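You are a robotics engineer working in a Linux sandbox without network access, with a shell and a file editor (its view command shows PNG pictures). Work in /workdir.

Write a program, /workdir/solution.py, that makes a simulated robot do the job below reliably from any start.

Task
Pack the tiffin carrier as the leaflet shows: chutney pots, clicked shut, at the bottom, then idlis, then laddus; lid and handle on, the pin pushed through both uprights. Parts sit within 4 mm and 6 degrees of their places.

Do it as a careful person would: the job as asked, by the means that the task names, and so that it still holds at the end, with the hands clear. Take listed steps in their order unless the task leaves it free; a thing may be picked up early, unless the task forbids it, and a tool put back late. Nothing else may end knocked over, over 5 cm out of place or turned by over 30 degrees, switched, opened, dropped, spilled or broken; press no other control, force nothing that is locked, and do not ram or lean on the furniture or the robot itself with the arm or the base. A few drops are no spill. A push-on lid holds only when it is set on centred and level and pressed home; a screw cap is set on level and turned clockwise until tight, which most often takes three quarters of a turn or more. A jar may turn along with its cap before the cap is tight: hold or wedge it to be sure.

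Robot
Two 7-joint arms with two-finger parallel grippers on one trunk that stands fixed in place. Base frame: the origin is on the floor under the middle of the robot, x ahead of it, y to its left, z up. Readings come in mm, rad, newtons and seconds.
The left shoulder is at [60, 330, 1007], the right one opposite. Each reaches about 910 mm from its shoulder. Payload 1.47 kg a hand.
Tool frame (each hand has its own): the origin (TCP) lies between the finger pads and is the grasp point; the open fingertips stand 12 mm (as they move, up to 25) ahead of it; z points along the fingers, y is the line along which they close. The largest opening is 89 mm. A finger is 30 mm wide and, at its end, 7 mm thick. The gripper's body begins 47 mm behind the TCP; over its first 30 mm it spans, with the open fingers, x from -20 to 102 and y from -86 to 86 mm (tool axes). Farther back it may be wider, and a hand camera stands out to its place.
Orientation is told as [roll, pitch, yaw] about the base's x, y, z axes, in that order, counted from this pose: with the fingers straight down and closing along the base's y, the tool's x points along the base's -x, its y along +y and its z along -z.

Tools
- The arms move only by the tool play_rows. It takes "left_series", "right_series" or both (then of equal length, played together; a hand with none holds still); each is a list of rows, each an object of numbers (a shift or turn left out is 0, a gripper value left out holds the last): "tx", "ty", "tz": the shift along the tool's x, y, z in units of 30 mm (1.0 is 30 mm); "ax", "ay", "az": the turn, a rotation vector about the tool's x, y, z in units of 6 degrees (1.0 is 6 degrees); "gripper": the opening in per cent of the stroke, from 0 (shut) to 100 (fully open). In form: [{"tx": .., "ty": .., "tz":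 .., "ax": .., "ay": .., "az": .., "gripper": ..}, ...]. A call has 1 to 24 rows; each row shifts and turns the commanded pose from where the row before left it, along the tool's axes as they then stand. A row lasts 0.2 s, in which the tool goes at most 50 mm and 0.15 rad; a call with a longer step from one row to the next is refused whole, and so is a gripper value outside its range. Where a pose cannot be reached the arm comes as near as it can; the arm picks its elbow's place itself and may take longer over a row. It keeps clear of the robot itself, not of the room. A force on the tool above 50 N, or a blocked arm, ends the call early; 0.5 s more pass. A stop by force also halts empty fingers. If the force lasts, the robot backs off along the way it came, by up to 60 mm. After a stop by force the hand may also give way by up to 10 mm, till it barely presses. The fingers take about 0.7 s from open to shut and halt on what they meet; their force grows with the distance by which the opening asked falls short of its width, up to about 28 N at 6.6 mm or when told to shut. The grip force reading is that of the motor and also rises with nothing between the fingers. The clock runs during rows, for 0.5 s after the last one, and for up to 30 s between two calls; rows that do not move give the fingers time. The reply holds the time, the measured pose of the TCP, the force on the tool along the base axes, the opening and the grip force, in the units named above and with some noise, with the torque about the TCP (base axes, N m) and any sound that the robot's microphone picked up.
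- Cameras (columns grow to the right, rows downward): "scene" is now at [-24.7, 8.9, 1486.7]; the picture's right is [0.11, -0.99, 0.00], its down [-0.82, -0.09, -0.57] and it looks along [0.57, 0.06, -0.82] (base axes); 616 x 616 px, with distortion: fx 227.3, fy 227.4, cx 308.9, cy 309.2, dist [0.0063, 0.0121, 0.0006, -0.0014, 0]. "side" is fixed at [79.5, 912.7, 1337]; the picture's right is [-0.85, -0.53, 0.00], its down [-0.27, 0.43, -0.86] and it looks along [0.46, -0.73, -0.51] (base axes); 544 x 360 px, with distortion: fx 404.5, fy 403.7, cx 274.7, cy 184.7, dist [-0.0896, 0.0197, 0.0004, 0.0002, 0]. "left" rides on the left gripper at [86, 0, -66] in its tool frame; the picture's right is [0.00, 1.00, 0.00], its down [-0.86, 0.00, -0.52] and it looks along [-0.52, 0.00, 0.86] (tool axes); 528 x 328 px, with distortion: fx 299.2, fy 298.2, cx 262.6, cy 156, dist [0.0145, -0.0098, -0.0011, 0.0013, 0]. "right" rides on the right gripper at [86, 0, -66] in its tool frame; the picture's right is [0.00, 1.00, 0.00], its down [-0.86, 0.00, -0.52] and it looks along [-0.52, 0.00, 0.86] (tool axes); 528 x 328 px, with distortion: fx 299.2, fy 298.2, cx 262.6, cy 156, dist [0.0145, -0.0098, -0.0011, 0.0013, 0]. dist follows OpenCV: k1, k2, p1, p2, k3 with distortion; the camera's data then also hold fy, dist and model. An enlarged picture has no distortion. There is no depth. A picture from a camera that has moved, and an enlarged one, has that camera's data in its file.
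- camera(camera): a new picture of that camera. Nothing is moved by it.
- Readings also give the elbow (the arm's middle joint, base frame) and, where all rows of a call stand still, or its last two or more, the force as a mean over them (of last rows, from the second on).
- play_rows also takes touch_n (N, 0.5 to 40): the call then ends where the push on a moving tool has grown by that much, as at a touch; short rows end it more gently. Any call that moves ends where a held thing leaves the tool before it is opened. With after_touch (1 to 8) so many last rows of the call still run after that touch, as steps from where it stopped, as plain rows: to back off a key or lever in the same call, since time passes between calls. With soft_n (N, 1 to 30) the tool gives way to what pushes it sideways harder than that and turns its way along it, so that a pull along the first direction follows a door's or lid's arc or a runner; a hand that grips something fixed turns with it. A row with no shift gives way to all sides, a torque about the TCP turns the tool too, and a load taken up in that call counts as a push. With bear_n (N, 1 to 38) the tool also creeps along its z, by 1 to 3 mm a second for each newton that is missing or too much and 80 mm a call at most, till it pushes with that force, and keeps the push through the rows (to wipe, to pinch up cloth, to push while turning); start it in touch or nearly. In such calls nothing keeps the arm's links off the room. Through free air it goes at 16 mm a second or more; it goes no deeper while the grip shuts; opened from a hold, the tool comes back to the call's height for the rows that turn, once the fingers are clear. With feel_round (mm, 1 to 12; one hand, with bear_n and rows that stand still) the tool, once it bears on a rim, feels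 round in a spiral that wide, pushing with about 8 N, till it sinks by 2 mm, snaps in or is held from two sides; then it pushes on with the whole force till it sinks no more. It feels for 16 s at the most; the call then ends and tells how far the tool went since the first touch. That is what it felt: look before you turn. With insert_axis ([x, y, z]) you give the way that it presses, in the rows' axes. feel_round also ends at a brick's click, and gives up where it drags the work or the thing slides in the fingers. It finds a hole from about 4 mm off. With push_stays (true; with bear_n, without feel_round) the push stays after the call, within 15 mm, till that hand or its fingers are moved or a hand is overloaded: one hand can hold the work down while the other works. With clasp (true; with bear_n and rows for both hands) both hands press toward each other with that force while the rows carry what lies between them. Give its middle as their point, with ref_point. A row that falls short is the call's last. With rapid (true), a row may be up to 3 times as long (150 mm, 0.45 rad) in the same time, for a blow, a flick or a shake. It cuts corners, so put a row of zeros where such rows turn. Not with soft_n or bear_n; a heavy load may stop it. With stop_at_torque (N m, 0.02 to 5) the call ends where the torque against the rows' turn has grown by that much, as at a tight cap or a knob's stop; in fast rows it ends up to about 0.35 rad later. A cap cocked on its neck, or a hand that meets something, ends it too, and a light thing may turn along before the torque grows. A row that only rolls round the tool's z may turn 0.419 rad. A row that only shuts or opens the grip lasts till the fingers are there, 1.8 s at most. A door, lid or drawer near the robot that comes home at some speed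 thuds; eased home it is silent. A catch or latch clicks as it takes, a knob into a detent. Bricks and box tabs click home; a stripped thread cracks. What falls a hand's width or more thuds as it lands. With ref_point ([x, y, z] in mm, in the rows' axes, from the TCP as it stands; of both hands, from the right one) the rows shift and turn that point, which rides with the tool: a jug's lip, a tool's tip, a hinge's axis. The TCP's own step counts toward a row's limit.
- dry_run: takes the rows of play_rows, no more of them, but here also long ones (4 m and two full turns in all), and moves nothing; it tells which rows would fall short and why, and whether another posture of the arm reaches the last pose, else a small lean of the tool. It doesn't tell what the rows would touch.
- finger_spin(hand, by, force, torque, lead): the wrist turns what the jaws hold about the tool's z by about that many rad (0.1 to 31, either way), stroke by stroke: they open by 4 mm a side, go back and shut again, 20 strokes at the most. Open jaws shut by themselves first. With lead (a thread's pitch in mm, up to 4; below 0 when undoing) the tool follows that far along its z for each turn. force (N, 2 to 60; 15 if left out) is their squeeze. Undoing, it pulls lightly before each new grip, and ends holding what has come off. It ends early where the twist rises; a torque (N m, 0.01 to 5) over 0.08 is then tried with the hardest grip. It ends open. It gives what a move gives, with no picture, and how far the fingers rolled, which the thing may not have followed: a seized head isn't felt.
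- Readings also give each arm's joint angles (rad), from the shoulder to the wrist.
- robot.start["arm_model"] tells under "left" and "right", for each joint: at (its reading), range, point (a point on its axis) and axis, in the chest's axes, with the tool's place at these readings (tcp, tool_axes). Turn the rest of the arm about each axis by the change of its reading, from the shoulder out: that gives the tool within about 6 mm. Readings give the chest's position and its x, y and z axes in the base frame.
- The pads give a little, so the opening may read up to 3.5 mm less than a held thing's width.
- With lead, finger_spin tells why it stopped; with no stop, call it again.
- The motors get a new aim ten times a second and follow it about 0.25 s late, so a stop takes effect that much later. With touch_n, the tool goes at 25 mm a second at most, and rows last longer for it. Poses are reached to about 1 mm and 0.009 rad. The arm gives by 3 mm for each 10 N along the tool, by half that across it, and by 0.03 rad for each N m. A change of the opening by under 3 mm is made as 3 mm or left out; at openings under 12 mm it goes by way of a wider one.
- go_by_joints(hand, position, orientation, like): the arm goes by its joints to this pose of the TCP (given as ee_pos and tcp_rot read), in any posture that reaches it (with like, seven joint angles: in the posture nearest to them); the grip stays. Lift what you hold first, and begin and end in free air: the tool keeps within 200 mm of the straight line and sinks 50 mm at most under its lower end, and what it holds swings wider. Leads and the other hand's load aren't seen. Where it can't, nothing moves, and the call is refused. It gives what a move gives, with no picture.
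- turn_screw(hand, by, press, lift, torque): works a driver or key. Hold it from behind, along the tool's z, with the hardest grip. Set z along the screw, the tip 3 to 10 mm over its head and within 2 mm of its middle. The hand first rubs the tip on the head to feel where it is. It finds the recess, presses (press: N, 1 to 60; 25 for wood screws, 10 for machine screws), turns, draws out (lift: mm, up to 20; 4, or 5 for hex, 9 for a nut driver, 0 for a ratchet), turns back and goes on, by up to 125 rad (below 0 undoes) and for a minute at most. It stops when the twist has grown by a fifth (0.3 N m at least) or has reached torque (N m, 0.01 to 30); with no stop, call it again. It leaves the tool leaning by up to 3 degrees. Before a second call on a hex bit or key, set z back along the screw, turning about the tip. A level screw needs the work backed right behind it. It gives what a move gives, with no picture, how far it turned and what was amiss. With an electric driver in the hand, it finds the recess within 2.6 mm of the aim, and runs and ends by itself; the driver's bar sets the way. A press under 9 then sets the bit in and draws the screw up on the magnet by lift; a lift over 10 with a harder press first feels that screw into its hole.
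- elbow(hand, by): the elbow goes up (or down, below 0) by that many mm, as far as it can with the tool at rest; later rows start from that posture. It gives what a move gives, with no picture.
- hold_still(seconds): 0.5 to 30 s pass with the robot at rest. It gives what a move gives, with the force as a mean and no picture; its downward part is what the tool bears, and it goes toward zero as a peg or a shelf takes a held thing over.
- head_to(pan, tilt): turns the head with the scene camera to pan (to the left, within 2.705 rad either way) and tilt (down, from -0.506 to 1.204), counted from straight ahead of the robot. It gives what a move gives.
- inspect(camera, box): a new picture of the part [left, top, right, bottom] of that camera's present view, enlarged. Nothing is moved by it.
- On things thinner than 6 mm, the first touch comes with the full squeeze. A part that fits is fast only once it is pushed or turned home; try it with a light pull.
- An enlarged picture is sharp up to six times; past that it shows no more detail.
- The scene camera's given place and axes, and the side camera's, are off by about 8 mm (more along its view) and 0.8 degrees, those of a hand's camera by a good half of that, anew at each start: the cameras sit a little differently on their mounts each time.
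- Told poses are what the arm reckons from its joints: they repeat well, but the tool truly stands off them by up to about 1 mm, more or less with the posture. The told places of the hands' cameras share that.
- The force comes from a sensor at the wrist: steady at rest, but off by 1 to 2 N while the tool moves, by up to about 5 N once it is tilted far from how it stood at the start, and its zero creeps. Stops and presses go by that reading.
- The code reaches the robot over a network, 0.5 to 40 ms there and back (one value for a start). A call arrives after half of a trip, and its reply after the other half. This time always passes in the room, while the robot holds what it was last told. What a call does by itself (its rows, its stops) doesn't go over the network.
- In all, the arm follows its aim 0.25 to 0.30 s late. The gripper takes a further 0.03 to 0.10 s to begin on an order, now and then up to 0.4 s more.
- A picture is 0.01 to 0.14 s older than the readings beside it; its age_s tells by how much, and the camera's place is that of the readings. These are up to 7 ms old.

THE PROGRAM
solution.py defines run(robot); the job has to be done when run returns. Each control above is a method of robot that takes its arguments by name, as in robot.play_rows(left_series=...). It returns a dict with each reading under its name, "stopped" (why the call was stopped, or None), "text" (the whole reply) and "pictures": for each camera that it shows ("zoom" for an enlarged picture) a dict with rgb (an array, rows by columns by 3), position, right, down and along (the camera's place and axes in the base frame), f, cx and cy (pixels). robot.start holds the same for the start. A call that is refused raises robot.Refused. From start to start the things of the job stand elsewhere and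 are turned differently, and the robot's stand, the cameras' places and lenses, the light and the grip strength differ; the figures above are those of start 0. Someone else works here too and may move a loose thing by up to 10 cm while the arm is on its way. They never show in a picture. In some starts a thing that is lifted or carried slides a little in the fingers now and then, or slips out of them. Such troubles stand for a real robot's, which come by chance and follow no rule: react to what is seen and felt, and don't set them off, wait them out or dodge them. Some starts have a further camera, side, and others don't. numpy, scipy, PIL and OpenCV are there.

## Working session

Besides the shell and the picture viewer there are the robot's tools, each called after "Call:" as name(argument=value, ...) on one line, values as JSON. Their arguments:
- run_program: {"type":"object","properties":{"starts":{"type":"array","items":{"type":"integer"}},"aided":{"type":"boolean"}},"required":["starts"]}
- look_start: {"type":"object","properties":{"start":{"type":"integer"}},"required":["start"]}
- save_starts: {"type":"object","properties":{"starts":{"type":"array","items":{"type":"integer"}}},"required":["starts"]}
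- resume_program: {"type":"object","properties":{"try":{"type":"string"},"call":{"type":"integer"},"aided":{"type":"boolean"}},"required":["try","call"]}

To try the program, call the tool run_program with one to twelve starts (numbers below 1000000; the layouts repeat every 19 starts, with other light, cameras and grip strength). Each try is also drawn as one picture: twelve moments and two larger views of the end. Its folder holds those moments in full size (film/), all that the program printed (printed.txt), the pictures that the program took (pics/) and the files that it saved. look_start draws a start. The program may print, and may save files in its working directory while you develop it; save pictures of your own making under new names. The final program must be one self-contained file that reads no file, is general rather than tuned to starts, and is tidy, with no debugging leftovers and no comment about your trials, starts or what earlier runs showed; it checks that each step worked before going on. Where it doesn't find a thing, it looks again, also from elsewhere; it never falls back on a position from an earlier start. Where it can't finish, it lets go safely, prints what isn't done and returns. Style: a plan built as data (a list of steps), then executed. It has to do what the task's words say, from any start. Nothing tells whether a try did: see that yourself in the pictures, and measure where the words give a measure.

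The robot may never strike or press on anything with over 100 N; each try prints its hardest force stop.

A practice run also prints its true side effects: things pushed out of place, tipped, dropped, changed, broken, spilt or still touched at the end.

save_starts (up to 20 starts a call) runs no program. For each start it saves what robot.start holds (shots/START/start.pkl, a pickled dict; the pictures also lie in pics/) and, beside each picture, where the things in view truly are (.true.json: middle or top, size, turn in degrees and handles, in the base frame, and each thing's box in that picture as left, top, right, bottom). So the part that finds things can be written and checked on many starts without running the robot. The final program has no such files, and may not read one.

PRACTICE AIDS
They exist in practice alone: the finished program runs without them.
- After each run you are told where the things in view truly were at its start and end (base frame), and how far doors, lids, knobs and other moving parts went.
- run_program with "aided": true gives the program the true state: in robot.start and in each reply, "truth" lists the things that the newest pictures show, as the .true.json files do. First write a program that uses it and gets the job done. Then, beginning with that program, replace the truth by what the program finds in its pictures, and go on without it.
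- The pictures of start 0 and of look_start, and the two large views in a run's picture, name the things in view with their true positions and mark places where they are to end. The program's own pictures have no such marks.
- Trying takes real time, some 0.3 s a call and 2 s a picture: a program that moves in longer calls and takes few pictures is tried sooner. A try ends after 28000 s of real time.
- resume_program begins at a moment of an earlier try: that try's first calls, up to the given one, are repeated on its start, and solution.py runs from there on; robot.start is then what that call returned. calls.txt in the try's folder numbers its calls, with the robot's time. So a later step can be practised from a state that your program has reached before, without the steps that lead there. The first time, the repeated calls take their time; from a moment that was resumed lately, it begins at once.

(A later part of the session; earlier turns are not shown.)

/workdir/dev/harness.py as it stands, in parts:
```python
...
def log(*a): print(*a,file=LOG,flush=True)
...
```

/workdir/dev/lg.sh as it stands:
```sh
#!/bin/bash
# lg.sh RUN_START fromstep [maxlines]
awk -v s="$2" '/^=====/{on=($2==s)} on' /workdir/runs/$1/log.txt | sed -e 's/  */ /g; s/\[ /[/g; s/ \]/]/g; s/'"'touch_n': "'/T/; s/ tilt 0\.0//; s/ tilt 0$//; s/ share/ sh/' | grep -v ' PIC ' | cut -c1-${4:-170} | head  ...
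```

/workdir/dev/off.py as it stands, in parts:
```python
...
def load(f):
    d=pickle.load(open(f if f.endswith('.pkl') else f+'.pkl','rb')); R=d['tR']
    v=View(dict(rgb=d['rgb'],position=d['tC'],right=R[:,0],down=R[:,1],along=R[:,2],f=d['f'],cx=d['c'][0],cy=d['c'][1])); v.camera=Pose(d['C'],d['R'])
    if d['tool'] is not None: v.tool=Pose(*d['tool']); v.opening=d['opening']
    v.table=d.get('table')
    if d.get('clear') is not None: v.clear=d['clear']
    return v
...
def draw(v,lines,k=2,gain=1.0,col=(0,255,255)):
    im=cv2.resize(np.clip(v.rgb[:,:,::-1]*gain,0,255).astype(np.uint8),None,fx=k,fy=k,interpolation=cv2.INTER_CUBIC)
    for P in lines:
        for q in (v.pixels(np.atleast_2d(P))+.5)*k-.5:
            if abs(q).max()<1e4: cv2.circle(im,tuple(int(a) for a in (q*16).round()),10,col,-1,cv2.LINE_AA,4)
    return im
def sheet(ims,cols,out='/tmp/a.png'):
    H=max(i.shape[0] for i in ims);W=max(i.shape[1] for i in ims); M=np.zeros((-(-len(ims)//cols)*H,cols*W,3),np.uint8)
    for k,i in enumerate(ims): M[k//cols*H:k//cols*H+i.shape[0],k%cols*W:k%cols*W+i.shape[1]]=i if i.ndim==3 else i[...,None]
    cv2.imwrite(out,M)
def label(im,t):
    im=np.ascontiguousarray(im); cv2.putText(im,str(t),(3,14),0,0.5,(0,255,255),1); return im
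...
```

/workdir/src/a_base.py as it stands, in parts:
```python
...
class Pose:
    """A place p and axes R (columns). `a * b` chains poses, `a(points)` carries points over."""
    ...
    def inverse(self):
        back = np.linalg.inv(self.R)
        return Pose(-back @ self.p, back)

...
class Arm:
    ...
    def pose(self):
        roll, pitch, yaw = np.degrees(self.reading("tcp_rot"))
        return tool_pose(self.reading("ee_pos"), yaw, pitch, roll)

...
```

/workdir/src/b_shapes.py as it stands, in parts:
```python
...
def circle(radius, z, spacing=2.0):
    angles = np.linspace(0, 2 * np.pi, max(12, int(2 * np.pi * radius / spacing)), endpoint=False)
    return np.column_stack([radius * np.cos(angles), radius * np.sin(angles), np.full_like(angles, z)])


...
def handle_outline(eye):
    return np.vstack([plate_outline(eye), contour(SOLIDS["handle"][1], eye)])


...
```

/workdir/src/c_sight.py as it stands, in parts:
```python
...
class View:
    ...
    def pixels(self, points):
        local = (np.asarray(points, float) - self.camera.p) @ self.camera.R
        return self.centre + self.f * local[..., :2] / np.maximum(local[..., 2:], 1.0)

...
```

```bash
cd /workdir && dev/lg.sh 050_start58 19 70 170 | grep -v -E " hold"; echo; dev/lg.sh 050_start58 20 170 170 | grep -v -E " hold"| sed -n '61,$p'
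```

```text
===== 19 put the handle on try 0 call 612 t 982.6 cpu 87
 plan handle [568.6 -283.3 739.8] ('right', array([-74.4, -10. , -10.]), array([90.3, -10. , -10.]), np.float64(2.6)) 0.0 s
613 play l 13 t 985.9 [378.8 339.3 1199.7] [-119.8 0. 0.] F [0.3 0.2 0.3] w 88.9 0.0 E-9,380,1292 
614 play r 23 t 991.2 [626.9 52.9 991.2] [90.5 -10.1 -9.9] F [0.2 0.2 -0.1] w 60.1 0.0 E236,-232,1226 
 fit lid [629.8 55.3 874.8] yaw -149.8 d [0.3 0.3 0.] sup 0.69 sh 0.91 ERR lid [0.8 -0.7 -0.2] -84
 fit lid [629.8 55.3 874.8] yaw -149.8 d [-0.2 -0.1 0.] sup 0.71 sh 0.91 ERR lid [0.8 -0.7 -0.2] -84
 fit upright [628.9 55.6 739.8] yaw -89.5 d [-0.1 0.3 0.] sup 0.41 sh 0.79 ERR frame [-0.1 -0.4 -0.2] 0
617 play r 24 t 997.7 [540.5 -69.3 971.6] [-99. -9.9 -9.9] F [0.2 -0.1 0.1] w 38.1 0.0 E250,-290,1232 
618 play r 7 t 999.7 [517.8 -102.6 966.4] [-53.5 -10.1 -10.] F [0.2 0.2 0.] w 38.1 0.1 E203,-315,1267 
619 play r 1 t 1000.8 [518.4 -102.5 991.5] [-53.5 -10.1 -10.] F [0.1 0.6 -0.3] w 38.1 0.0 E200,-313,1268 
620 go_b r 0 {'hand': 'right', 'position': [518.4, -102.5, 991.5], 'orientation': [-0.175, -0.176, -0.934], 'like': [0.7246666944201643, 0.2574639861060838, -0.2056438126
621 play r 12 t 1006.1 [569. -281. 854.4] [-74.6 -9.9 -10.1] F [0. -0.1 0.2] w 38.1 0.1 E211,-274,1257 
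 fit handle [567.2 -284.8 739.8] yaw 105.8 d [0.2 -1.4 0.] sup 0.46 sh 0.80 ERR handle [-0.8 -2.8 -0.2] -0
624 play r 10 {T4.0} t 1010.5 [567.5 -282.3 799.] [-74.1 -10. -10.2] F [0.1 0.3 0.1] w 38.1 0.1 E231,-266,1242 
 short -0.5
625 play r 2 t 1011.6 [567.4 -282.4 798.9] [-74.1 -9.9 -10.3] F [0.3 0. 0.] w 17.6 28.1 E231,-266,1242 
626 play r 5 t 1013.2 [567.2 -282.7 853.8] [-74.1 -9.9 -10.2] F [0.3 0.2 -1.3] w 17.6 28.1 E209,-276,1259 
627 play r 6 t 1015.0 [567.7 -282.7 991.6] [-74.1 -9.9 -10.2] F [-0.1 0.1 -1.7] w 17.6 27.5 E178,-292,1277 
628 play r 24 t 1020.5 [577.8 -16.6 992.2] [-172.1 -10. -10.5] F [0.5 0.1 -1.3] w 17.6 28.2 E230,-213,1222 
629 play r 14 t 1023.8 [628.1 53.1 992.3] [90.5 -10.1 -10.6] F [-0.2 0.4 -1.9] w 17.6 28.4 E197,-166,1214 
 held handle moved [-2.7 0.3 -8.5] turn [0.1 8.8 -1.] sure 0.57 ERR handle [0. -1.3 -9.] 0 tilt 0 WAS handle [0.3 1.5 -0.5] 1
 fit lid [630.1 55.7 874.8] yaw -149.6 d [0.3 0.4 0.] sup 0.64 sh 0.49 ERR lid [1.1 -0.3 -0.2] -84
 fit lid [630.1 55.7 874.8] yaw -149.6 d [-0.2 -0.1 0.] sup 0.64 sh 0.49 ERR lid [1.1 -0.3 -0.2] -84
 fit upright [629.2 56. 739.8] yaw -89.5 d [0. 0. 0.] sup 0.00 sh 0.00 ERR frame [0.2 0. -0.2] 0
634 play r 5 t 1027.6 [627.8 46.2 991.7] [91.3 -18.6 -10.3] F [0.6 -0.1 -1.8] w 17.6 28.1 E191,-186,1232 
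635 play r 12 {T4.0} t 1031.1 [628. 46.4 956.8] [91.5 -18.6 -10.5] F [0.6 -0.2 -0.2] w 17.6 28.2 E193,-181,1227 ['stopped in row 12 ']
 short -3.6
636 play r 2 t 1032.2 [628. 46.4 956.8] [91.5 -18.6 -10.5] F [0.2 -0.4 -0.1] w 33.7 0.1 E193,-181,1227 
637 play r 5 t 1033.8 [628.3 45.9 1012.9] [91.5 -18.6 -10.5] F [0.5 -0.2 -0.1] w 33.7 0.0 E192,-189,1234 
638 play r 15 t 1037.4 [620.4 56.7 1023.7] [-179.9 19.8 -0.3] F [0.3 0.2 0.] w 88.9 0.1 E182,-177,1231 
 fit lid [629.2 54.9 874.8] yaw -149.6 d [-0.9 -0.8 0.] sup 0.56 sh 0.63 ERR lid [0.2 -1.1 -0.2] -84
 fit lid [629.2 54.9 874.8] yaw -149.6 d [-0.4 0.7 0.] sup 0.56 sh 0.63 ERR lid [0.2 -1.1 -0.2] -84
 fit upright [628.6 55.4 739.8] yaw -89.5 d [0.2 0.1 0.] sup 0.53 sh 0.27 ERR frame [-0.4 -0.6 -0.2] 0
 fit handle [627.8 57.9 893.8] yaw -88.0 d [0.7 1. 0.] sup 0.55 sh 1.00 ERR handle [-1.2 5.9 5.8] 2 tilt 9
 CHECK put the handle on seen [-2.6 -0.8 0.] TRUE [4. 0. -6.] yaw -0.0 tilt 9 

 fit plate [629.6 59.5 893.8] yaw -90.0 d [0.4 0.2 0.] sup 0.61 sh 0.81 ERR handle [0.6 7.5 5.8] -0 tilt 9
 fit pin [610.8 -180.2 902.8] yaw 84.6 tilt 0.4 d [2.1 -0.2 0.] sup 0.64 sh 0.26 ERR pin [-0.2 1.9 11.3] -18 tilt 89
688 play r 4 t 1129.0 [630.3 -179.3 913.1] [-89.1 -9.8 -0.3] F [0.1 -0.4 -0.4] w 15.6 27.9 E248,-308,1235 
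 fit lid [630.6 54.4 874.8] yaw -151.6 d [-0.4 -2. 0.] sup 0.70 sh 0.63 ERR lid [1.6 -1.6 -0.2] -86
 fit lid [630.6 54.4 874.8] yaw -151.6 d [0.7 0.1 0.] sup 0.70 sh 0.63 ERR lid [1.6 -1.6 -0.2] -86
 fit plate [628.5 55.5 893.8] yaw -92.6 d [-0.7 0. 0.] sup 0.32 sh 0.97 ERR handle [-0.5 3.5 5.8] -3 tilt 9
 fit plate [632.1 55.1 893.8] yaw -99.4 d [0.9 -0.4 0.] sup 0.43 sh 0.95 ERR handle [3.1 3.1 5.8] -9 tilt 9
!!! TROUBLE the carrier is not where it was
===== 20 push the pin through try 2 call 689 t 1129.0 cpu 96
690 play r 4 t 1130.7 [630.5 -178.8 944.1] [-89.1 -9.8 -0.3] F [0.4 -0.1 -0.8] w 15.6 27.9 E243,-307,1241 
691 play r 4 t 1132.0 [630.2 -178.6 992.] [-89.1 -9.8 -0.3] F [0.4 -0.3 -0.6] w 15.6 27.8 E238,-304,1243 
692 play r 13 t 1135.2 [389.6 -95.9 991.2] [-74.8 -9.2 0.] F [0.3 -0.9 -0.3] w 15.6 27.7 E38,-304,1303 
693 play r 14 t 1139.4 [457.3 -251.1 825.5] [-98.8 -9.3 0.1] F [0.4 -0.2 -0.1] w 15.6 27.9 E131,-318,1296 
694 play r 12 {T4.0} t 1143.3 [457.4 -250. 768.9] [-98.7 -8.9 -0.4] F [0.4 -0.4 0.7] w 15.6 28.4 E174,-321,1280 ['stopped in row 12 ']
 short -0.7
695 play r 2 t 1144.4 [457.1 -250.2 768.8] [-98.7 -9.4 -0.3] F [0.3 -0.2 -0.1] w 27.3 0.1 E174,-321,1280 
696 play r 5 t 1146.0 [456.8 -250. 823.8] [-98.8 -9.3 -0.2] F [0.4 0. -0.1] w 27.3 0.1 E133,-317,1295 
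697 play r 7 t 1147.9 [456.5 -249.1 994.5] [-98.7 -9.3 -0.2] F [0. 0.1 -0.5] w 27.3 0.0 E55,-314,1304 
698 play r 17 t 1151.9 [379.7 -339. 1200.] [-119.8 -0.2 0.1] F [0. 0.1 -0.4] w 27.3 0.1 E-12,-314,1295 
 fit lid [630.5 54.8 874.8] yaw -151.6 d [-0. 0.3 0.] sup 0.72 sh 0.19 ERR lid [1.5 -1.2 -0.2] -86
 fit lid [630.5 54.8 874.8] yaw -151.6 d [0.6 -0.3 0.] sup 0.72 sh 0.19 ERR lid [1.5 -1.2 -0.2] -86
 fit plate [632.1 55.5 893.8] yaw -96.1 d [0.9 -0.3 0.] sup 0.39 sh 0.31 ERR handle [3.1 3.5 5.8] -6 tilt 9
702 play r 13 t 1158.6 [312.1 -61. 1005.8] [-39.8 -15.4 -0.2] F [0.1 -0.2 0.1] w 88.9 0.1 E-24,-330,1292 
705 play r 9 t 1162.9 [437. -101.3 1073.6] [-74.1 15. 0.] F [0.1 -0.5 -0.3] w 88.9 0.0 E57,-318,1304 
706 play r 4 t 1164.2 [458.8 -141.7 1072.7] [-80. 15.1 0.] F [0.4 -0.5 -0.5] w 88.9 0.1 E58,-319,1305 
 fit pin [458.2 -250.3 757.2] yaw 81.0 tilt 1.6 d [0.3 0.4 -0.1] sup 0.64 sh 1.00 ERR pin [0.8 -0.8 7.1] 86 tilt 90
 plan pin [458.2 -250.3 757.2] ('right', array([-99. , -11.6, 10.]), array([-96.1, -10. , 10.]), np.float64(4.8)) 0.1 s
709 play r 10 t 1168.0 [389.5 -98.2 1000.9] [-75.1 -11.7 10.1] F [0.2 0.3 -0.3] w 34.3 0.0 E-3,-311,1297 
710 play r 14 t 1171.4 [455.8 -251.7 825.9] [-98.7 -11.5 9.9] F [0.7 -0.5 -0.4] w 34.3 0.0 E109,-315,1300 
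 fit pin [457.7 -248.8 757.1] yaw 81.0 tilt 1.6 d [-0.5 1.6 -0.] sup 0.83 sh 0.56 ERR pin [0.4 0.8 7.] 86 tilt 90
713 play r 10 {T4.0} t 1175.8 [455. -251.5 771.7] [-99.2 -11.4 9.9] F [0.1 -0.2 -0.4] w 34.3 0.1 E159,-320,1288 
 short 0.2
714 play r 2 t 1177.2 [455. -251.5 771.6] [-99.2 -11.5 9.9] F [0.1 -0.1 -0.4] w 15.6 27.7 E159,-320,1288 
715 play r 5 t 1178.7 [454.7 -250.6 826.5] [-99.1 -11.4 10.] F [0.3 -0.3 -0.6] w 15.6 27.9 E107,-315,1300 
716 play r 7 t 1180.7 [455. -251.1 990.4] [-99.1 -11.4 9.9] F [0.2 0.1 -0.4] w 15.6 28.2 E17,-307,1301 
717 play r 14 t 1184.1 [575. -98.6 1015.3] [-87.1 -10.1 9.7] F [0.1 -0.4 -0.7] w 15.6 27.6 E178,-296,1278 
718 play r 5 t 1185.6 [603.9 -182.7 1015.2] [-96.5 -9.8 9.8] F [0.2 -0.4 -0.3] w 15.2 27.8 E178,-311,1279 
 fit lid [632.9 52.8 874.8] yaw -157.7 d [-0.2 0.4 0.] sup 0.41 sh 0.61 ERR lid [3.9 -3.2 -0.2] 88
 fit lid [630.6 54.4 874.8] yaw -157.7 d [0.1 -0.1 0.] sup 0.77 sh 0.66 ERR lid [1.6 -1.6 -0.2] 88
 fit plate [632.2 55.3 893.8] yaw -99.4 d [0.6 -0.2 0.] sup 0.43 sh 0.94 ERR handle [3.2 3.3 5.8] -9 tilt 9
720 play r 6 t 1187.8 [561.1 -99.1 990.9] [-90.4 -10. 9.8] F [0.2 -0.6 -1.] w 15.2 27.9 E171,-296,1280 
721 play r 9 t 1191.0 [591.7 -181.4 916.9] [-99.5 -9.9 10.2] F [0.2 -0.6 -0.2] w 15.2 28.1 E191,-309,1274 
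 fit lid [632.7 52.8 874.8] yaw -160.9 d [-0.4 0.7 0.] sup 0.40 sh 0.60 ERR lid [3.7 -3.2 -0.2] 85
 fit lid [630.5 54.4 874.8] yaw -160.9 d [0.6 0.1 0.] sup 0.76 sh 0.64 ERR lid [1.5 -1.6 -0.2] 85
 fit plate [632.1 55.5 893.8] yaw -99.3 d [0.5 -0.1 0.] sup 0.41 sh 0.92 ERR handle [3.1 3.5 5.8] -9 tilt 9
 fit shaft [594.4 -178.3 903.] yaw 80.7 tilt 0.6 d [-0. 0. 0.5] sup 0.40 sh 0.89 ERR pin [1.4 1.3 12.3] 70 tilt 89
 fit shaft [594.3 -178.9 901.6] yaw 80.7 tilt 2.2 d [-0. -0. -0.8] sup 0.88 sh 0.89 ERR pin [1.3 0.6 8.7] 70 tilt 89
723 play l 12 t 1194.3 [589.8 15.6 1101.7] [179.8 29.9 -0.2] F [0.2 0.2 0.6] w 88.9 0.2 E136,275,1290 
726 play l 12 t 1198.3 [379.5 339.8 1199.7] [-119.9 -0.2 0.2] F [0.1 0.3 0.3] w 88.9 0.0 E-10,375,1293 
 fit lid [631.6 54.1 874.8] yaw -160.9 d [-1.3 1.8 0.] sup 0.31 sh 0.70 ERR lid [2.6 -1.9 -0.2] 85
 fit lid [630.1 55.3 874.8] yaw -160.9 d [0.4 -0.2 0.] sup 0.70 sh 0.70 ERR lid [1.1 -0.7 -0.2] 85
 fit plate [630.6 60.6 893.8] yaw -95.8 d [0.3 0.1 0.] sup 0.31 sh 0.85 ERR handle [1.6 8.6 5.8] -6 tilt 9
 fit plate [629.5 56.4 893.8] yaw -89.9 d [0.2 -0.1 0.] sup 0.67 sh 0.76 ERR handle [0.5 4.4 5.8] 0 tilt 9
 fit pin [594.6 -178.3 902.5] yaw 81.2 tilt 0.3 d [0.9 -0.1 0.] sup 0.60 sh 0.29 ERR pin [1. 1.3 12.4] 70 tilt 89
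727 play r 6 t 1200.3 [628.6 -183.4 917.3] [-90.6 -9.9 9.9] F [0.5 -0.4 -1.] w 15.2 27.9 E216,-316,1260 
 fit lid [630.7 54.4 874.8] yaw -151.4 d [-0.2 1. 0.] sup 0.70 sh 0.62 ERR lid [1.7 -1.6 -0.2] -85
 fit lid [630.7 54.4 874.8] yaw -151.4 d [0.3 -0.1 0.] sup 0.70 sh 0.62 ERR lid [1.7 -1.6 -0.2] -85
 fit plate [628.4 55.5 893.8] yaw -92.0 d [-0.9 0.1 0.] sup 0.32 sh 0.97 ERR handle [-0.6 3.5 5.8] -2 tilt 9
 fit shaft [630.9 -179.9 900.5] yaw 90.1 tilt 0.8 d [0. -0. -2.3] sup 0.50 sh 0.97 ERR pin [0.8 1.6 11.5] 71 tilt 89
 fit shaft [630.9 -180.5 902.4] yaw 90.1 tilt 2.3 d [0. -0. -0.3] sup 0.59 sh 0.97 ERR pin [0.8 1. 9.4] 71 tilt 89
729 play l 12 t 1203.7 [590.8 15.5 1101.] [179.8 29.9 -0.1] F [0.1 0.4 0.5] w 88.9 0.2 E137,275,1289 
732 play l 12 t 1207.7 [379.8 340.1 1200.] [-119.9 0.1 0.] F [0.1 0.2 0.5] w 88.9 0.1 E-9,378,1292 
 fit lid [630.1 54.7 874.8] yaw -153.6 d [0.5 2.3 0.] sup 0.81 sh 0.71 ERR lid [1.1 -1.3 -0.2] -88
 fit lid [630. 55.1 874.8] yaw -153.6 d [0.4 -0. 0.] sup 0.78 sh 0.70 ERR lid [1. -0.9 -0.2] -88
 fit plate [629.6 56.1 893.8] yaw -90.0 d [-0.3 -0.7 0.] sup 0.71 sh 0.81 ERR handle [0.6 4.1 5.8] -0 tilt 9
 fit pin [631.2 -179.9 902.9] yaw 90.4 tilt 0.1 d [0.3 0. 0.] sup 0.68 sh 0.27 ERR pin [0.7 1.6 12.8] 71 tilt 89
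733 play r 1 t 1208.5 [627.2 -183.6 917.5] [-91.2 -10. 10.] F [0.3 -0.5 -0.6] w 15.2 27.6 E215,-316,1259 
735 play r 24 {T2.5} t 1211.9 [627.3 -171. 916.7] [-91.2 -9.9 9.9] F [0.2 -1. -0.2] w 15.2 28.3 E218,-313,1257 ['stopped in row 9 ']
737 play r 1 t 1213.7 [627.3 -171. 916.7] [-91.2 -10. 9.9] F [0.2 -0.6 -0.3] w 15.2 27.5 E218,-313,1257 
738 play r 24 {T2.5} t 1219.1 [626.7 -75.4 918.2] [-90.6 -9.8 9.9] F [0.3 -0.2 -0.5] w 15.2 27.9 E246,-279,1233 
739 play r 17 {T2.5} t 1223.0 [626.7 -29.8 918.5] [-90.7 -9.8 9.9] F [0.7 -0.5 -0.1] w 15.2 27.8 E259,-255,1216 
 fit lid [630.6 54.5 874.8] yaw -151.6 d [-0.3 1.4 0.] sup 0.68 sh 0.61 ERR lid [1.6 -1.5 -0.2] -86
 fit lid [630.6 54.5 874.8] yaw -151.6 d [0.7 -0.2 0.] sup 0.68 sh 0.61 ERR lid [1.6 -1.5 -0.2] -86
 fit plate [628.2 58.6 893.8] yaw -92.0 d [0. 0. 0.] sup 0.37 sh 0.84 ERR handle [-1.8 2.6 -0.2] -2
741 play r 2 t 1224.3 [626.7 -29.8 918.5] [-90.7 -9.8 9.9] F [0.5 -0.1 -0.2] w 27.3 0.1 E259,-255,1216 
742 play r 5 t 1226.0 [626.5 -29.6 973.9] [-90.7 -9.8 10.] F [0.5 -0.4 -0.4] w 27.3 0.0 E250,-254,1221 
743 play r 1 t 1226.8 [626.4 -30.6 1000.4] [-90.7 -9.8 9.8] F [0.7 -0.6 -0.7] w 27.3 0.0 E250,-252,1223 
744 play r 14 t 1230.3 [380.5 -340.7 1201.1] [-120.1 0.2 -0.1] F [0.1 -0.5 -0.2] w 27.3 0.1 E-10,-308,1295 
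745 play l 13 t 1233.7 [593.7 6.9 1101.4] [-160. 29.8 -0.1] F [0.1 0.5 0.5] w 88.9 0.0 E163,248,1274 
748 play l 13 t 1237.9 [380.1 340.2 1200.2] [-120.1 -0.2 0.] F [0.1 0.2 0.2] w 88.9 0.1 E-10,374,1293 
 fit lid [630.2 55.2 874.8] yaw -153.5 d [0.7 -0.3 0.] sup 0.83 sh 0.69 ERR lid [1.2 -0.8 -0.2] -88
 fit lid [630.2 55.2 874.8] yaw -153.5 d [0.1 0.2 0.] sup 0.84 sh 0.70 ERR lid [1.2 -0.8 -0.2] -88
 fit plate [629.9 55.1 893.8] yaw -89.7 d [0. -1.1 0.] sup 0.67 sh 0.71 ERR handle [-0.1 -0.9 -0.2] 0
 fit pin [630.2 -28.2 902.3] yaw 90.4 d [-0.2 -0. 0.] sup 0.69 sh 0.68 ERR pin [0.6 -0.7 9.3] -90 tilt 90
 CHECK push the pin through seen [-1.1 0.2 0.] TRUE [73.2 0. -9.5] yaw 90.0 tilt 90 
```

```bash
cd /workdir && grep -H "held handle" runs/05*/log.txt runs/04[12]*/log.txt | sed -e 's/  */ /g; s/runs.//; s/.log.txt//' | cut -c1-200; for s in 63 83; do echo "#### $s"; dev/lg.sh 050_start$s 19 70 170 | grep -v -E " hold|fit lid"| head -52; done
```

```text
050_start57: held handle moved [-0.2 0.3 0. ] turn [-0. 1.1 0.2] sure 0.52 ERR handle [ 1. -0.5 0. ] 0 tilt 0 WAS handle [ 0.7 -0.7 -0. ] 0 tilt 0
050_start58: held handle moved [-2.7 0.3 -8.5] turn [ 0.1 8.8 -1. ] sure 0.57 ERR handle [ 0. -1.3 -9. ] 0 tilt 0 WAS handle [ 0.3 1.5 -0.5] 1 tilt 0
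050_start63: held handle moved [-0. 0.4 0. ] turn [-0. 1. 0.4] sure 0.55 ERR handle [-0.5 0.7 0. ] 1 tilt 0 WAS handle [-0.1 0.7 0. ] 0 tilt 0
050_start63: held handle moved [-0.2 -0. 0. ] turn [-0. -1.6 -0.3] sure 0.45 ERR handle [0.3 0.9 4.8] 0 tilt 1 WAS handle [0.3 1.1 4.7] 1 tilt 1
050_start63: held handle moved [-0.2 -0.1 0. ] turn [0. 1.2 0.3] sure 0.55 ERR handle [-0.5 -0. 0.7] -0 tilt 0 WAS handle [-0.4 -0.2 0.7] -1 tilt 0
050_start72: held handle moved [-0.6 -0.1 -0. ] turn [-0. 0.6 0.4] sure 0.51 ERR handle [ 0.7 -1.2 0.3] 0 tilt 0 WAS handle [ 0.8 -1.7 0.3] -0 tilt 0
050_start75: held handle moved [-0.3 -0.1 0. ] turn [0. 0.5 0.1] sure 0.53 ERR handle [-0.4 -0.2 1. ] 0 tilt 0 WAS handle [-0.3 -0.6 1. ] 0 tilt 0
050_start78: held handle moved [-1.6 -0.1 -0. ] turn [-0. 0.9 -1.4] sure 0.53 ERR handle [ 0.2 -0.1 0.5] -0 tilt 0 WAS handle [0.1 1.5 0.5] 1 tilt 0
050_start79: held handle moved [-0.3 -0.3 0. ] turn [-0. 1.4 -0. ] sure 0.58 ERR handle [-0.3 0.1 0.2] -0 tilt 0 WAS handle [-0. -0.2 0.1] -0 tilt 0
050_start81: held handle moved [0.1 0.2 0. ] turn [0. 0.7 0.4] sure 0.55 ERR handle [-0.1 -1.6 0.4] -0 tilt 0 WAS handle [-0.3 -1.6 0.4] -0 tilt 0
050_start83: held handle moved [-1.1 0. -0. ] turn [-0. 0.2 1.2] sure 0.29 ERR handle [ 0.9 -0.3 4.1] 2 tilt 3 WAS handle [ 0.8 -1.4 4.1] 0 tilt 3
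050_start83: held handle moved [ 0.1 -0.2 0. ] turn [-0. -0.9 0.7] sure 0.40 ERR handle [ 0.6 -0.3 4.4] 3 tilt 3 WAS handle [ 0.9 -0.2 4.4] 2 tilt 3
050_start83: held handle moved [0.1 0. 0. ] turn [0. 0.6 0.3] sure 0.57 ERR handle [-0.8 0.8 0.9] 0 tilt 0 WAS handle [-0.7 0.6 0.9] -0 tilt 0
050_start85: held handle moved [-0.6 0.6 0. ] turn [0. 1.1 0.4] sure 0.45 ERR handle [ 0.3 -0.2 -0.1] 1 tilt 0 WAS handle [-0.2 -0.8 -0.1] 0 tilt 0
051_start71: held handle moved [-0.6 0.4 0. ] turn [-0. 1. 0.3] sure 0.47 ERR handle [ 1. -1.7 1.2] 0 tilt 0 WAS handle [ 0.6 -2.4 1.1] 0 tilt 0
051_start74: held handle moved [-0.6 -0.1 0. ] turn [ 0. 1.5 -1.3] sure 0.51 ERR handle [ 0.1 -0.2 0.1] 0 tilt 0 WAS handle [ 0.2 -0.8 0.1] 2 tilt 0
041_start41: held handle moved [-0.1 0.1 0. ] turn [-0. 1. -0.1] sure 0.55 ERR handle [ 0.3 -0.7 -0.2] 0 tilt 1 WAS handle [ 0.2 -0.8 -0.2] 0 tilt 1
041_start46: held handle moved [-0.1 -0.3 -0. ] turn [-0. 0.7 0.4] sure 0.47 ERR handle [ 0.1 -0.8 0.6] 1 tilt 0 WAS handle [ 0.3 -0.9 0.6] 0 tilt 0
041_start48: held handle moved [-0.4 -0.3 0. ] turn [-0. 0.8 0.7] sure 0.47 ERR handle [ 0.2 -1.3 0.7] 1 tilt 0 WAS handle [ 0.6 -1.7 0.7] 0 tilt 0
041_start52: held handle moved [-0.3 0. 0. ] turn [-0. 1. 0.4] sure 0.49 ERR handle [-0.3 -1.1 -0.1] 0 tilt 0 WAS handle [-0.3 -1.4 -0.1] -0 tilt 0
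041_start53: held handle moved [-0.6 0.2 0. ] turn [-0. 1. 0.4] sure 0.56 ERR handle [ 0.5 0.3 -0. ] 0 tilt 0 WAS handle [ 0.3 -0.3 -0. ] -0 tilt 0
041_start54: held handle moved [-0.5 0.3 0. ] turn [0. 1.1 0.5] sure 0.52 ERR handle [0.6 0.1 0.2] 1 tilt 0 WAS handle [ 0.2 -0.4 0.2] -0 tilt 0
042_start55: held handle moved [-1.2 0.1 0. ] turn [-0. 1.6 -1.4] sure 0.60 ERR handle [ 0.7 -0.7 0.2] 0 tilt 1 WAS handle [ 0.6 -1.9 0.2] 2 tilt 1
042_start56: held handle moved [-0.4 0.1 0. ] turn [0. 1.5 0.5] sure 0.48 ERR handle [-0.2 -0.3 0.2] 1 tilt 0 WAS handle [-0.3 -0.6 0.2] 0 tilt 0
042_start58: held handle moved [0.3 0.4 0. ] turn [ 0. 0.9 -0.9] sure 0.49 ERR handle [ 0.2 -1.7 -0. ] 1 tilt 0 WAS handle [-0.2 -1.4 -0. ] 2 tilt 0
042_start58: held handle moved [-0.3 -0.1 -0. ] turn [-0. 0.4 -0.2] sure 0.48 ERR handle [ 0.7 -2.1 -0.3] 1 tilt 0 WAS handle [ 0.9 -2.3 -0.3] 1 tilt 0
042_start58: held handle moved [-0.8 -0.2 0. ] turn [0. 1. 0.1] sure 0.62 ERR handle [ 0.5 -0.6 -0.4] -0 tilt 0 WAS handle [ 0.2 0.2 -0.4] -0 tilt 0
042_start58: held handle moved [-1. -0.7 0. ] turn [-0. 1.1 0.2] sure 0.58 ERR handle [ 0.8 0.1 -0.8] -0 tilt 1 WAS handle [ 0.2 1.1 -0.8] -0 tilt 1
042_start59: held handle moved [-0.5 -0.3 -0. ] turn [ 0. 1.6 -1.6] sure 0.54 ERR handle [ 1.1 -0.1 -0.2] 0 tilt 0 WAS handle [ 0.7 0.4 -0.2] 2 tilt 0
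042_start61: held handle moved [-0.8 -0.3 0. ] turn [ 0. 1.5 -0.5] sure 0.50 ERR handle [-0.9 0.8 -0.5] 0 tilt 0 WAS handle [-0.6 0. -0.5] 1 tilt 0
042_start62: held handle moved [-0.3 -0.1 0. ] turn [0. 1.5 0.2] sure 0.54 ERR handle [-0.1 -0.8 -0.6] 1 tilt 0 WAS handle [-0. -1.1 -0.7] 0 tilt 0
042_start64: held handle moved [-0.4 0. 0. ] turn [-0. 1.2 0.5] sure 0.52 ERR handle [-0.6 0.2 -0.2] 1 tilt 0 WAS handle [-0.6 -0.2 -0.2] 0 tilt 0
042_start66: held handle moved [-0.3 0.1 0. ] turn [-0. 1.1 0.4] sure 0.53 ERR handle [-0.4 -0.5 0.5] 1 tilt 0 WAS handle [-0.5 -0.9 0.4] 0 tilt 0
042_start68: held handle moved [-0.5 0.4 -0. ] turn [0. 0.5 0. ] sure 0.47 ERR handle [-0. -0.7 0.7] -0 tilt 0 WAS handle [-0.5 -1.1 0.7] -0 tilt 0
042_start70: held handle moved [-0.3 0.7 -0. ] turn [0. 0.3 0.9] sure 0.46 ERR handle [-0.2 -0.4 0.1] 0 tilt 0 WAS handle [-0.9 -0.7 0.1] -0 tilt 0
#### 63
===== 19 put the handle on try 0 call 557 t 847.4 cpu 67
 plan handle [692.4 -310.8 740.5] ('right', array([90.6, 0. , 0.]), array([-93.4, 0. , 0.]), np.float64(2.8)) 0.0 s
558 play l 12 t 850.6 [379.4 340.5 1199.4] [120.2 0.4 0.1] F [-0.2 -0.3 0.2] w 88.8 0.0 E-13,309,1295 
559 play r 14 t 854.0 [562.5 43.7 982.9] [-93.4 -0.2 0.2] F [0.2 -0.3 0.3] w 59.6 0.1 E237,-232,1225 
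 fit upright [563.1 41.3 740.5] yaw -93.2 d [-0. 0.4 0.] sup 0.71 sh 1.00 ERR frame [0.1 -0.7 0.5] -0
562 play r 24 t 860.5 [675. -179.2 957.5] [102.9 -0.3 0.] F [0. -0.1 -0.1] w 37.6 0.1 E257,-263,1220 
563 play r 11 t 863.3 [692.2 -310.3 854.8] [90.8 -0.2 0.] F [-0.2 -0.4 0.4] w 37.6 0.0 E281,-295,1202 
 fit handle [692.6 -310.7 740.5] yaw 90.6 d [0.2 0. 0.] sup 0.77 sh 1.00 ERR handle [-0.4 0.3 0.5] 1
566 play r 10 {T4.0} t 867.6 [692.1 -311.3 800.7] [90.8 -0.2 0.] F [0.4 0.1 0.1] w 37.6 0.1 E293,-292,1186 
 short 0.2
567 play r 2 t 869.0 [692.2 -310.6 800.9] [90.6 0.2 -0.1] F [0.3 0.6 0.6] w 17.6 26.9 E293,-291,1187 
568 play r 5 t 870.6 [692.8 -310.6 855.6] [90.6 0. -0.1] F [0.2 -0.2 -1.5] w 17.6 27.2 E280,-294,1204 
569 play r 6 t 872.2 [692.8 -310.8 964.2] [90.5 0. -0.1] F [-0.1 0. 0.2] w 0.0 21.5 E265,-299,1220 ['stopped in row 5 the held thing left the tool; the commanded ']
!!! TROUBLE the right hand was stopped on its way: stopped in row 5 (right hand): the held thing left the tool; the commanded pose is now the measured one
===== 19 put the handle on try 1 call 569 t 872.2 cpu 68
570 play r 19 t 876.7 [379.3 -341. 1199.6] [119.9 0.2 0.] F [0.1 -0.2 0.] w 0.0 22.0 E-12,-366,1292 
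 fit upright [563.7 42.8 740.5] yaw -92.3 d [0.3 0.1 0.] sup 0.62 sh 0.33 ERR frame [0.7 0.8 0.5] 1
 plan handle [698.7 -297.5 740.5] ('right', array([97.7, 0. , 0.]), array([87.7, 0. , 0.]), np.float64(3.0)) 0.0 s
574 play r 14 t 884.3 [563. 44. 983.6] [88.1 0.1 0.2] F [0.3 0.1 0.4] w 60.0 0.0 E225,-215,1227 
 fit upright [563.2 42. 740.5] yaw -93.1 d [-0.1 0.1 0.] sup 0.60 sh 1.00 ERR frame [0.2 -0. 0.5] -0
577 play r 9 t 887.9 [685.7 -197.8 959.] [106.4 -0.3 0.] F [0.1 0. 0.2] w 38.0 0.1 E268,-288,1215 
578 play r 10 t 890.5 [698.3 -297.1 856.1] [97.9 -0.1 0.] F [0.3 -0.3 0.2] w 38.0 0.0 E285,-314,1201 
 fit handle [698.9 -297.5 740.5] yaw 97.5 d [0.1 -0.1 0.] sup 0.77 sh 1.00 ERR handle [-0.1 0.5 0.5] 0
581 play r 10 {T4.0} t 894.8 [698.7 -297.3 801.] [97.4 -0.1 -0.1] F [0.3 -0.4 0.1] w 38.0 0.1 E299,-311,1184 
 short 0.5
582 play r 2 t 896.2 [698.7 -297.4 800.9] [97.4 -0.1 0.] F [-0.1 -0.5 0.3] w 17.6 26.7 E299,-311,1184 
583 play r 5 t 897.8 [699.3 -297.6 856.1] [97.4 -0.1 -0.1] F [0.1 -0.1 -1.2] w 17.6 27.0 E286,-313,1199 
584 play r 6 t 899.5 [698.6 -297.2 993.3] [97.4 -0.1 0.] F [0.3 -0.1 -1.7] w 17.6 27.1 E272,-314,1214 
585 play r 14 t 902.9 [562.5 41.9 993.] [87. -0.2 0.] F [0.3 -0.6 -1.3] w 17.6 26.7 E220,-213,1229 
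 held handle moved [-0. 0.4 0.] turn [-0. 1. 0.4] sure 0.55 ERR handle [-0.5 0.7 0.] 1 tilt 0 WAS handle [-0.1 0.7 0.] 0
 fit upright [563.4 42.2 740.5] yaw -93.1 d [0. 0. 0.] sup 0.00 sh 0.00 ERR frame [0.4 0.2 0.5] -0
590 play r 1 t 905.9 [563.9 41. 993.7] [86.3 -0.8 0.1] F [0.1 -0.2 -1.3] w 17.6 27.1 E220,-215,1230 
591 play r 12 {T4.0} t 908.7 [563.4 41.2 957.7] [86.3 -0.8 0.1] F [0.4 0. 0.8] w 17.6 27.0 E220,-213,1229 ['stopped in row 9 ']
 short 2.8
592 play r 1 t 909.5 [563.3 41. 963.3] [86.3 -0.8 0.1] F [0. -0.4 -1.6] w 17.6 27.2 E220,-215,1230 
593 play r 1 t 910.3 [563.8 41.7 963.5] [86.3 -1.2 -0.2] F [-0.4 -1.8 -2.] w 17.6 27.1 E218,-216,1230 
594 play r 8 {T4.0} t 911.8 [563.8 42.3 958.] [86.4 -1. -0.4] F [0.1 -1.1 -0.5] w 17.6 26.6 E218,-214,1231 ['stopped in row 5 ']
 short 3.1
595 play r 1 t 912.5 [563.9 42.1 963.] [86.3 -1.2 -0.1] F [0.1 -2.7 -2.4] w 17.6 27.0 E218,-214,1231 
596 play r 1 t 913.3 [563.9 41.6 964.] [86.5 -1.3 0.2] F [0.3 -0.4 -1.2] w 17.6 27.1 E220,-216,1231 
597 play r 8 {T4.0} t 914.7 [564. 40.2 958.] [86.4 -1.2 0.3] F [0. 0.1 -0.1] w 17.6 26.9 E219,-216,1229 ['stopped in row 4 ']
 short 3.1
598 play r 1 t 915.4 [564.2 40.3 963.5] [86.4 -1.2 0.3] F [0.3 0. -1.4] w 17.6 27.0 E219,-216,1230 
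599 play r 1 t 916.2 [562.7 41.3 964.2] [86.4 -1.3 -0.3] F [1. -0.5 -1.4] w 17.6 26.7 E217,-216,1233 
600 play r 8 {T4.0} t 917.6 [562.6 41.9 957.9] [86.5 -1.3 -0.2] F [0.2 -0.3 0.1] w 17.6 26.9 E218,-216,1232 ['stopped in row 4 ']
 short 3.0
601 play r 1 t 918.4 [563. 41.3 964.2] [86.2 -0.7 -0.1] F [1.9 0. -1.8] w 17.6 26.4 E218,-214,1230 
602 play r 1 t 919.2 [564. 41.4 964.2] [86.1 -0.8 0.1] F [-0.2 0. -1.4] w 17.6 26.0 E219,-214,1229 
603 play r 8 {T4.0} t 920.7 [564.2 41.2 957.7] [86.2 -0.8 0.1] F [-0.7 0.6 -0.4] w 17.6 26.8 E221,-213,1229 ['stopped in row 5 ']
 short 2.8
604 play r 1 t 921.5 [564.7 41.4 963.6] [86.3 -0.8 0.3] F [-1.3 0.2 -2.1] w 17.6 26.7 E221,-213,1229 
605 play r 1 t 922.2 [564.1 40.3 991.4] [86.1 -1.2 -0.1] F [0.3 -0.4 -1.9] w 17.6 26.9 E217,-216,1231 
#### 83
===== 19 put the handle on try 0 call 542 t 824.9 cpu 61
 plan handle [426.2 -237. 740.2] ('right', array([64.2, 0. , 0.]), array([-90.9, 0. , 0.]), np.float64(1.7)) 0.0 s
543 play l 12 t 828.1 [380.3 341. 1199.8] [120.1 0.1 0.1] F [-0.2 0.2 0.4] w 88.7 0.0 E-12,314,1295 
544 play r 15 t 831.9 [548.6 54.4 981.1] [-91. 0.1 0.] F [0.5 -0.1 -0.5] w 60.5 0.0 E228,-228,1231 
545 play r 1 t 832.7 [548.8 54.3 984.1] [-91. 0.2 0.1] F [0.3 -0.1 -0.4] w 60.5 0.0 E226,-228,1230 
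 fit upright [548.5 54. 740.2] yaw -90.4 d [0. 0.1 0.] sup 0.79 sh 1.00 ERR frame [-0.5 0. 0.2] 1
548 play r 24 t 839.2 [409.3 -122.3 961.3] [102.6 0. 0.] F [0.3 -0.1 -0.4] w 37.6 0.2 E51,-329,1305 
549 play r 4 t 840.6 [389.5 -145.9 958.8] [79.5 0. -0.1] F [0.3 -0.3 -0.3] w 37.6 0.0 E23,-338,1302 
550 play r 10 t 843.2 [425.6 -237.8 855.4] [64.2 0.3 -0.1] F [-0.1 -0.1 -0.1] w 37.6 0.0 E73,-325,1303 
 fit handle [426.2 -236.7 740.2] yaw 64.4 d [0. 0.3 0.] sup 0.76 sh 1.00 ERR handle [0.2 1.3 0.2] 0
553 play r 10 {T4.0} t 847.6 [426.6 -236.7 800.5] [64.2 0.3 -0.1] F [0.2 -0.1 -0.2] w 37.6 0.0 E116,-315,1299 
 short 0.3
554 play r 2 t 849.0 [426.5 -237.2 800.6] [64.2 0. 0.] F [0.4 -0.6 -0.3] w 17.6 27.8 E115,-316,1299 
555 play r 5 t 850.6 [426.2 -237.2 855.9] [64.2 0.1 0.] F [0.3 -0.1 -1.9] w 17.6 27.8 E74,-325,1304 
556 play r 6 t 852.4 [427.1 -237.3 993.7] [64.2 0.1 0.] F [0.2 -0.1 -2.2] w 17.6 27.9 E18,-343,1301 
557 play r 24 t 857.9 [498.9 -7.9 993.9] [-149.6 0.2 -0.2] F [0. 0.2 -2.] w 17.6 28.0 E161,-267,1279 
558 play r 9 t 860.2 [547.9 55.3 993.9] [-90.7 0. 0.] F [0.2 -0.1 -1.8] w 17.6 28.0 E226,-224,1231 
 held handle moved [-1.1 0. -0.] turn [-0. 0.2 1.2] sure 0.29 ERR handle [0.9 -0.3 4.1] 2 tilt 3 WAS handle [0.8 -1.4 4.1] 0 tilt 3
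 fit upright [548.4 54.1 740.2] yaw -90.4 d [0. 0. 0.] sup 0.00 sh 0.00 ERR frame [-0.6 0.1 0.2] 1
563 play r 1 t 863.4 [548.1 53.6 994.1] [-91.6 -0.1 -0.1] F [0.1 0. -1.7] w 17.6 27.9 E224,-225,1230 
564 play r 12 {T4.0} t 865.1 [549. 53.3 975.7] [-91.4 -0.3 0.2] F [1. -0.3 -2.6] w 17.6 27.7 E224,-225,1230 ['stopped in row 4 ']
 short 21.1
565 play r 1 t 866.0 [547.9 53.7 982.3] [-91.9 -0.3 -0.2] F [0.2 0.1 -2.2] w 17.6 27.6 E226,-225,1230 
566 play r 1 t 866.8 [547.9 52.5 982.4] [-91.9 -0.3 -0.3] F [0.4 0. -2.] w 17.6 28.1 E226,-225,1230 
567 play r 11 {T4.0} t 868.1 [548.4 52.1 975.9] [-91.7 -0.2 0.3] F [1.5 0. -1.] w 17.6 28.4 E224,-227,1233 ['stopped in row 3 ']
 short 21.3
568 play r 1 t 868.9 [547.4 52.1 981.9] [-91.7 -0.2 -0.2] F [0.3 -0.1 -1.7] w 17.6 28.0 E225,-225,1232 
569 play r 1 t 869.7 [548.3 54.7 981.3] [-92.2 -0.3 -0.2] F [0.3 -1.1 -1.7] w 17.6 27.9 E227,-224,1230 
570 play r 11 {T4.0} t 872.0 [548.5 54.1 957.8] [-92.1 0. 0.] F [0.6 -2.7 0.] w 17.6 27.6 E227,-225,1229 ['stopped in row 8 ']
 short 3.2
571 play r 1 t 872.8 [548.2 54.2 963.4] [-92.1 -0.2 0.2] F [2.3 -1.9 -1.8] w 17.6 28.2 E226,-224,1231 
572 play r 1 t 873.6 [548.7 54.2 963.4] [-92. -0.2 -0.1] F [0. -1.3 -2.] w 17.6 28.2 E227,-225,1230 
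573 play r 8 {T4.0} t 875.2 [549.6 54. 957.9] [-92.1 0. 0.] F [0.1 -0.5 -0.4] w 17.6 27.6 E228,-225,1230 ['stopped in row 5 ']
 short 3.3
574 play r 1 t 876.0 [549.4 54. 963.1] [-92. 0. -0.1] F [0.1 -0.2 -1.9] w 17.6 27.6 E227,-224,1230 
575 play r 1 t 876.8 [548.4 53.5 963.9] [-91.8 0. 0.2] F [2.7 0. -2.] w 17.6 27.5 E225,-226,1231 
576 play r 8 {T4.0} t 878.4 [547.7 52.9 957.7] [-91.7 -0.1 0.1] F [2.4 0.1 -1.7] w 17.6 27.6 E225,-227,1232 ['stopped in row 6 ']
 short 3.1
577 play r 1 t 879.2 [547.5 52.9 963.2] [-91.6 0. 0.2] F [3. -0.6 -2.7] w 17.6 28.4 E224,-227,1233 
578 play r 1 t 880.1 [546.6 54.8 994.3] [-91.6 -0.6 -0.2] F [-0.1 0. -1.7] w 17.6 27.7 E226,-222,1230 
 held handle moved [0.1 -0.2 0.] turn [-0. -0.9 0.7] sure 0.40 ERR handle [0.6 -0.3 4.4] 3 tilt 3 WAS handle [0.9 -0.2 4.4] 2 tilt 3
 fit upright [546. 54.3 740.2] yaw -90.4 d [0. 0. 0.] sup 0.00 sh 0.00 ERR frame [0. 0.3 0.2] 2
583 play r 1 t 883.3 [546.7 52.5 994.4] [-92.8 1.2 0.1] F [0.2 -0.3 -1.9] w 17.6 28.3 E222,-230,1236 
584 play r 12 {T4.0} t 885.8 [547.5 52.5 958.] [-92.6 0.9 -0.1] F [0.9 0. -0.6] w 17.6 27.5 E224,-228,1233 ['stopped in row 7 ']
 short 3.4
585 play r 1 t 886.5 [546.9 52.1 963.9] [-92.5 0.9 0.] F [2.1 -0.3 -1.8] w 17.6 28.0 E224,-230,1235 
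586 play r 1 t 887.3 [546.2 51.1 963.7] [-92.5 1. 0.] F [1.9 -0.2 -2.3] w 17.6 28.0 E222,-231,1236 
587 play r 8 {T4.0} t 888.9 [545.9 51.5 957.9] [-92.6 0.3 0.1] F [0.6 -0.1 0.3] w 17.6 28.2 E224,-229,1233 ['stopped in row 5 ']
 short 3.3
588 play r 1 t 889.7 [545.9 51.7 963.3] [-92.6 0.4 0.] F [0.7 -0.2 -1.9] w 17.6 28.2 E224,-229,1233 
589 play r 1 t 890.5 [546.2 52.9 963.8] [-92.6 0.8 0.] F [0.9 -1.1 -1.8] w 17.6 27.7 E224,-229,1233 
590 play r 8 {T4.0} t 891.9 [546.3 53.2 958.2] [-92.6 0.7 0.] F [0.2 -1.4 -0.3] w 17.6 28.3 E225,-229,1233 ['stopped in row 5 ']
```

```bash
cd /workdir && cat > /tmp/h1.py <<'E'
exec(open('/workdir/dev/off.py').read())
import re
np.set_printoptions(precision=1,suppress=True,linewidth=200)
def held(run,kind):
    L=open(run+'/log.txt').read().split('\n'); out=[]; n=None
    for l in L:
        m=re.match(r'(\d+) PIC (left|right)$',l)
        if m: n=int(m[1])
        if 'held '+kind+' moved' in l: out.append((n,l))
    return out
def case(run,n):
    f=f'{run}/v/{n:03d}.pkl'; v=load(f); d=pickle.load(open(f,'rb')); a=d['args']
    return v,Pose(*a['pose']),Pose(*a['pivot']),Pose(*a['out']),d
if __name__=='__main__':
    ims=[]
    for run,k in (('050_start58',0),('050_start63',1),('050_start83',0),('050_start83',2)):
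        run='/workdir/runs/'+run; n,l=held(run,'handle')[k]; v,pose,pivot,out,d=case(run,n)
        g=min(2.5,200/np.percentile(v.rgb,97))
        ims.append(label(draw(v,[],1.3,g),run[-2:])); im=draw(v,[pose(handle_outline(pose.inverse()(v.camera.p))[::2,:3])],1.3,g)
        for q in (v.pixels(out(handle_outline(out.inverse()(v.camera.p))[::2,:3]))+.5)*1.3-.5: cv2.circle(im,tuple(int(a) for a in q),1,(0,0,255),-1)
        ims.append(im)
    sheet(ims,2)
E
python /tmp/h1.py
```

```text
(no output)
```

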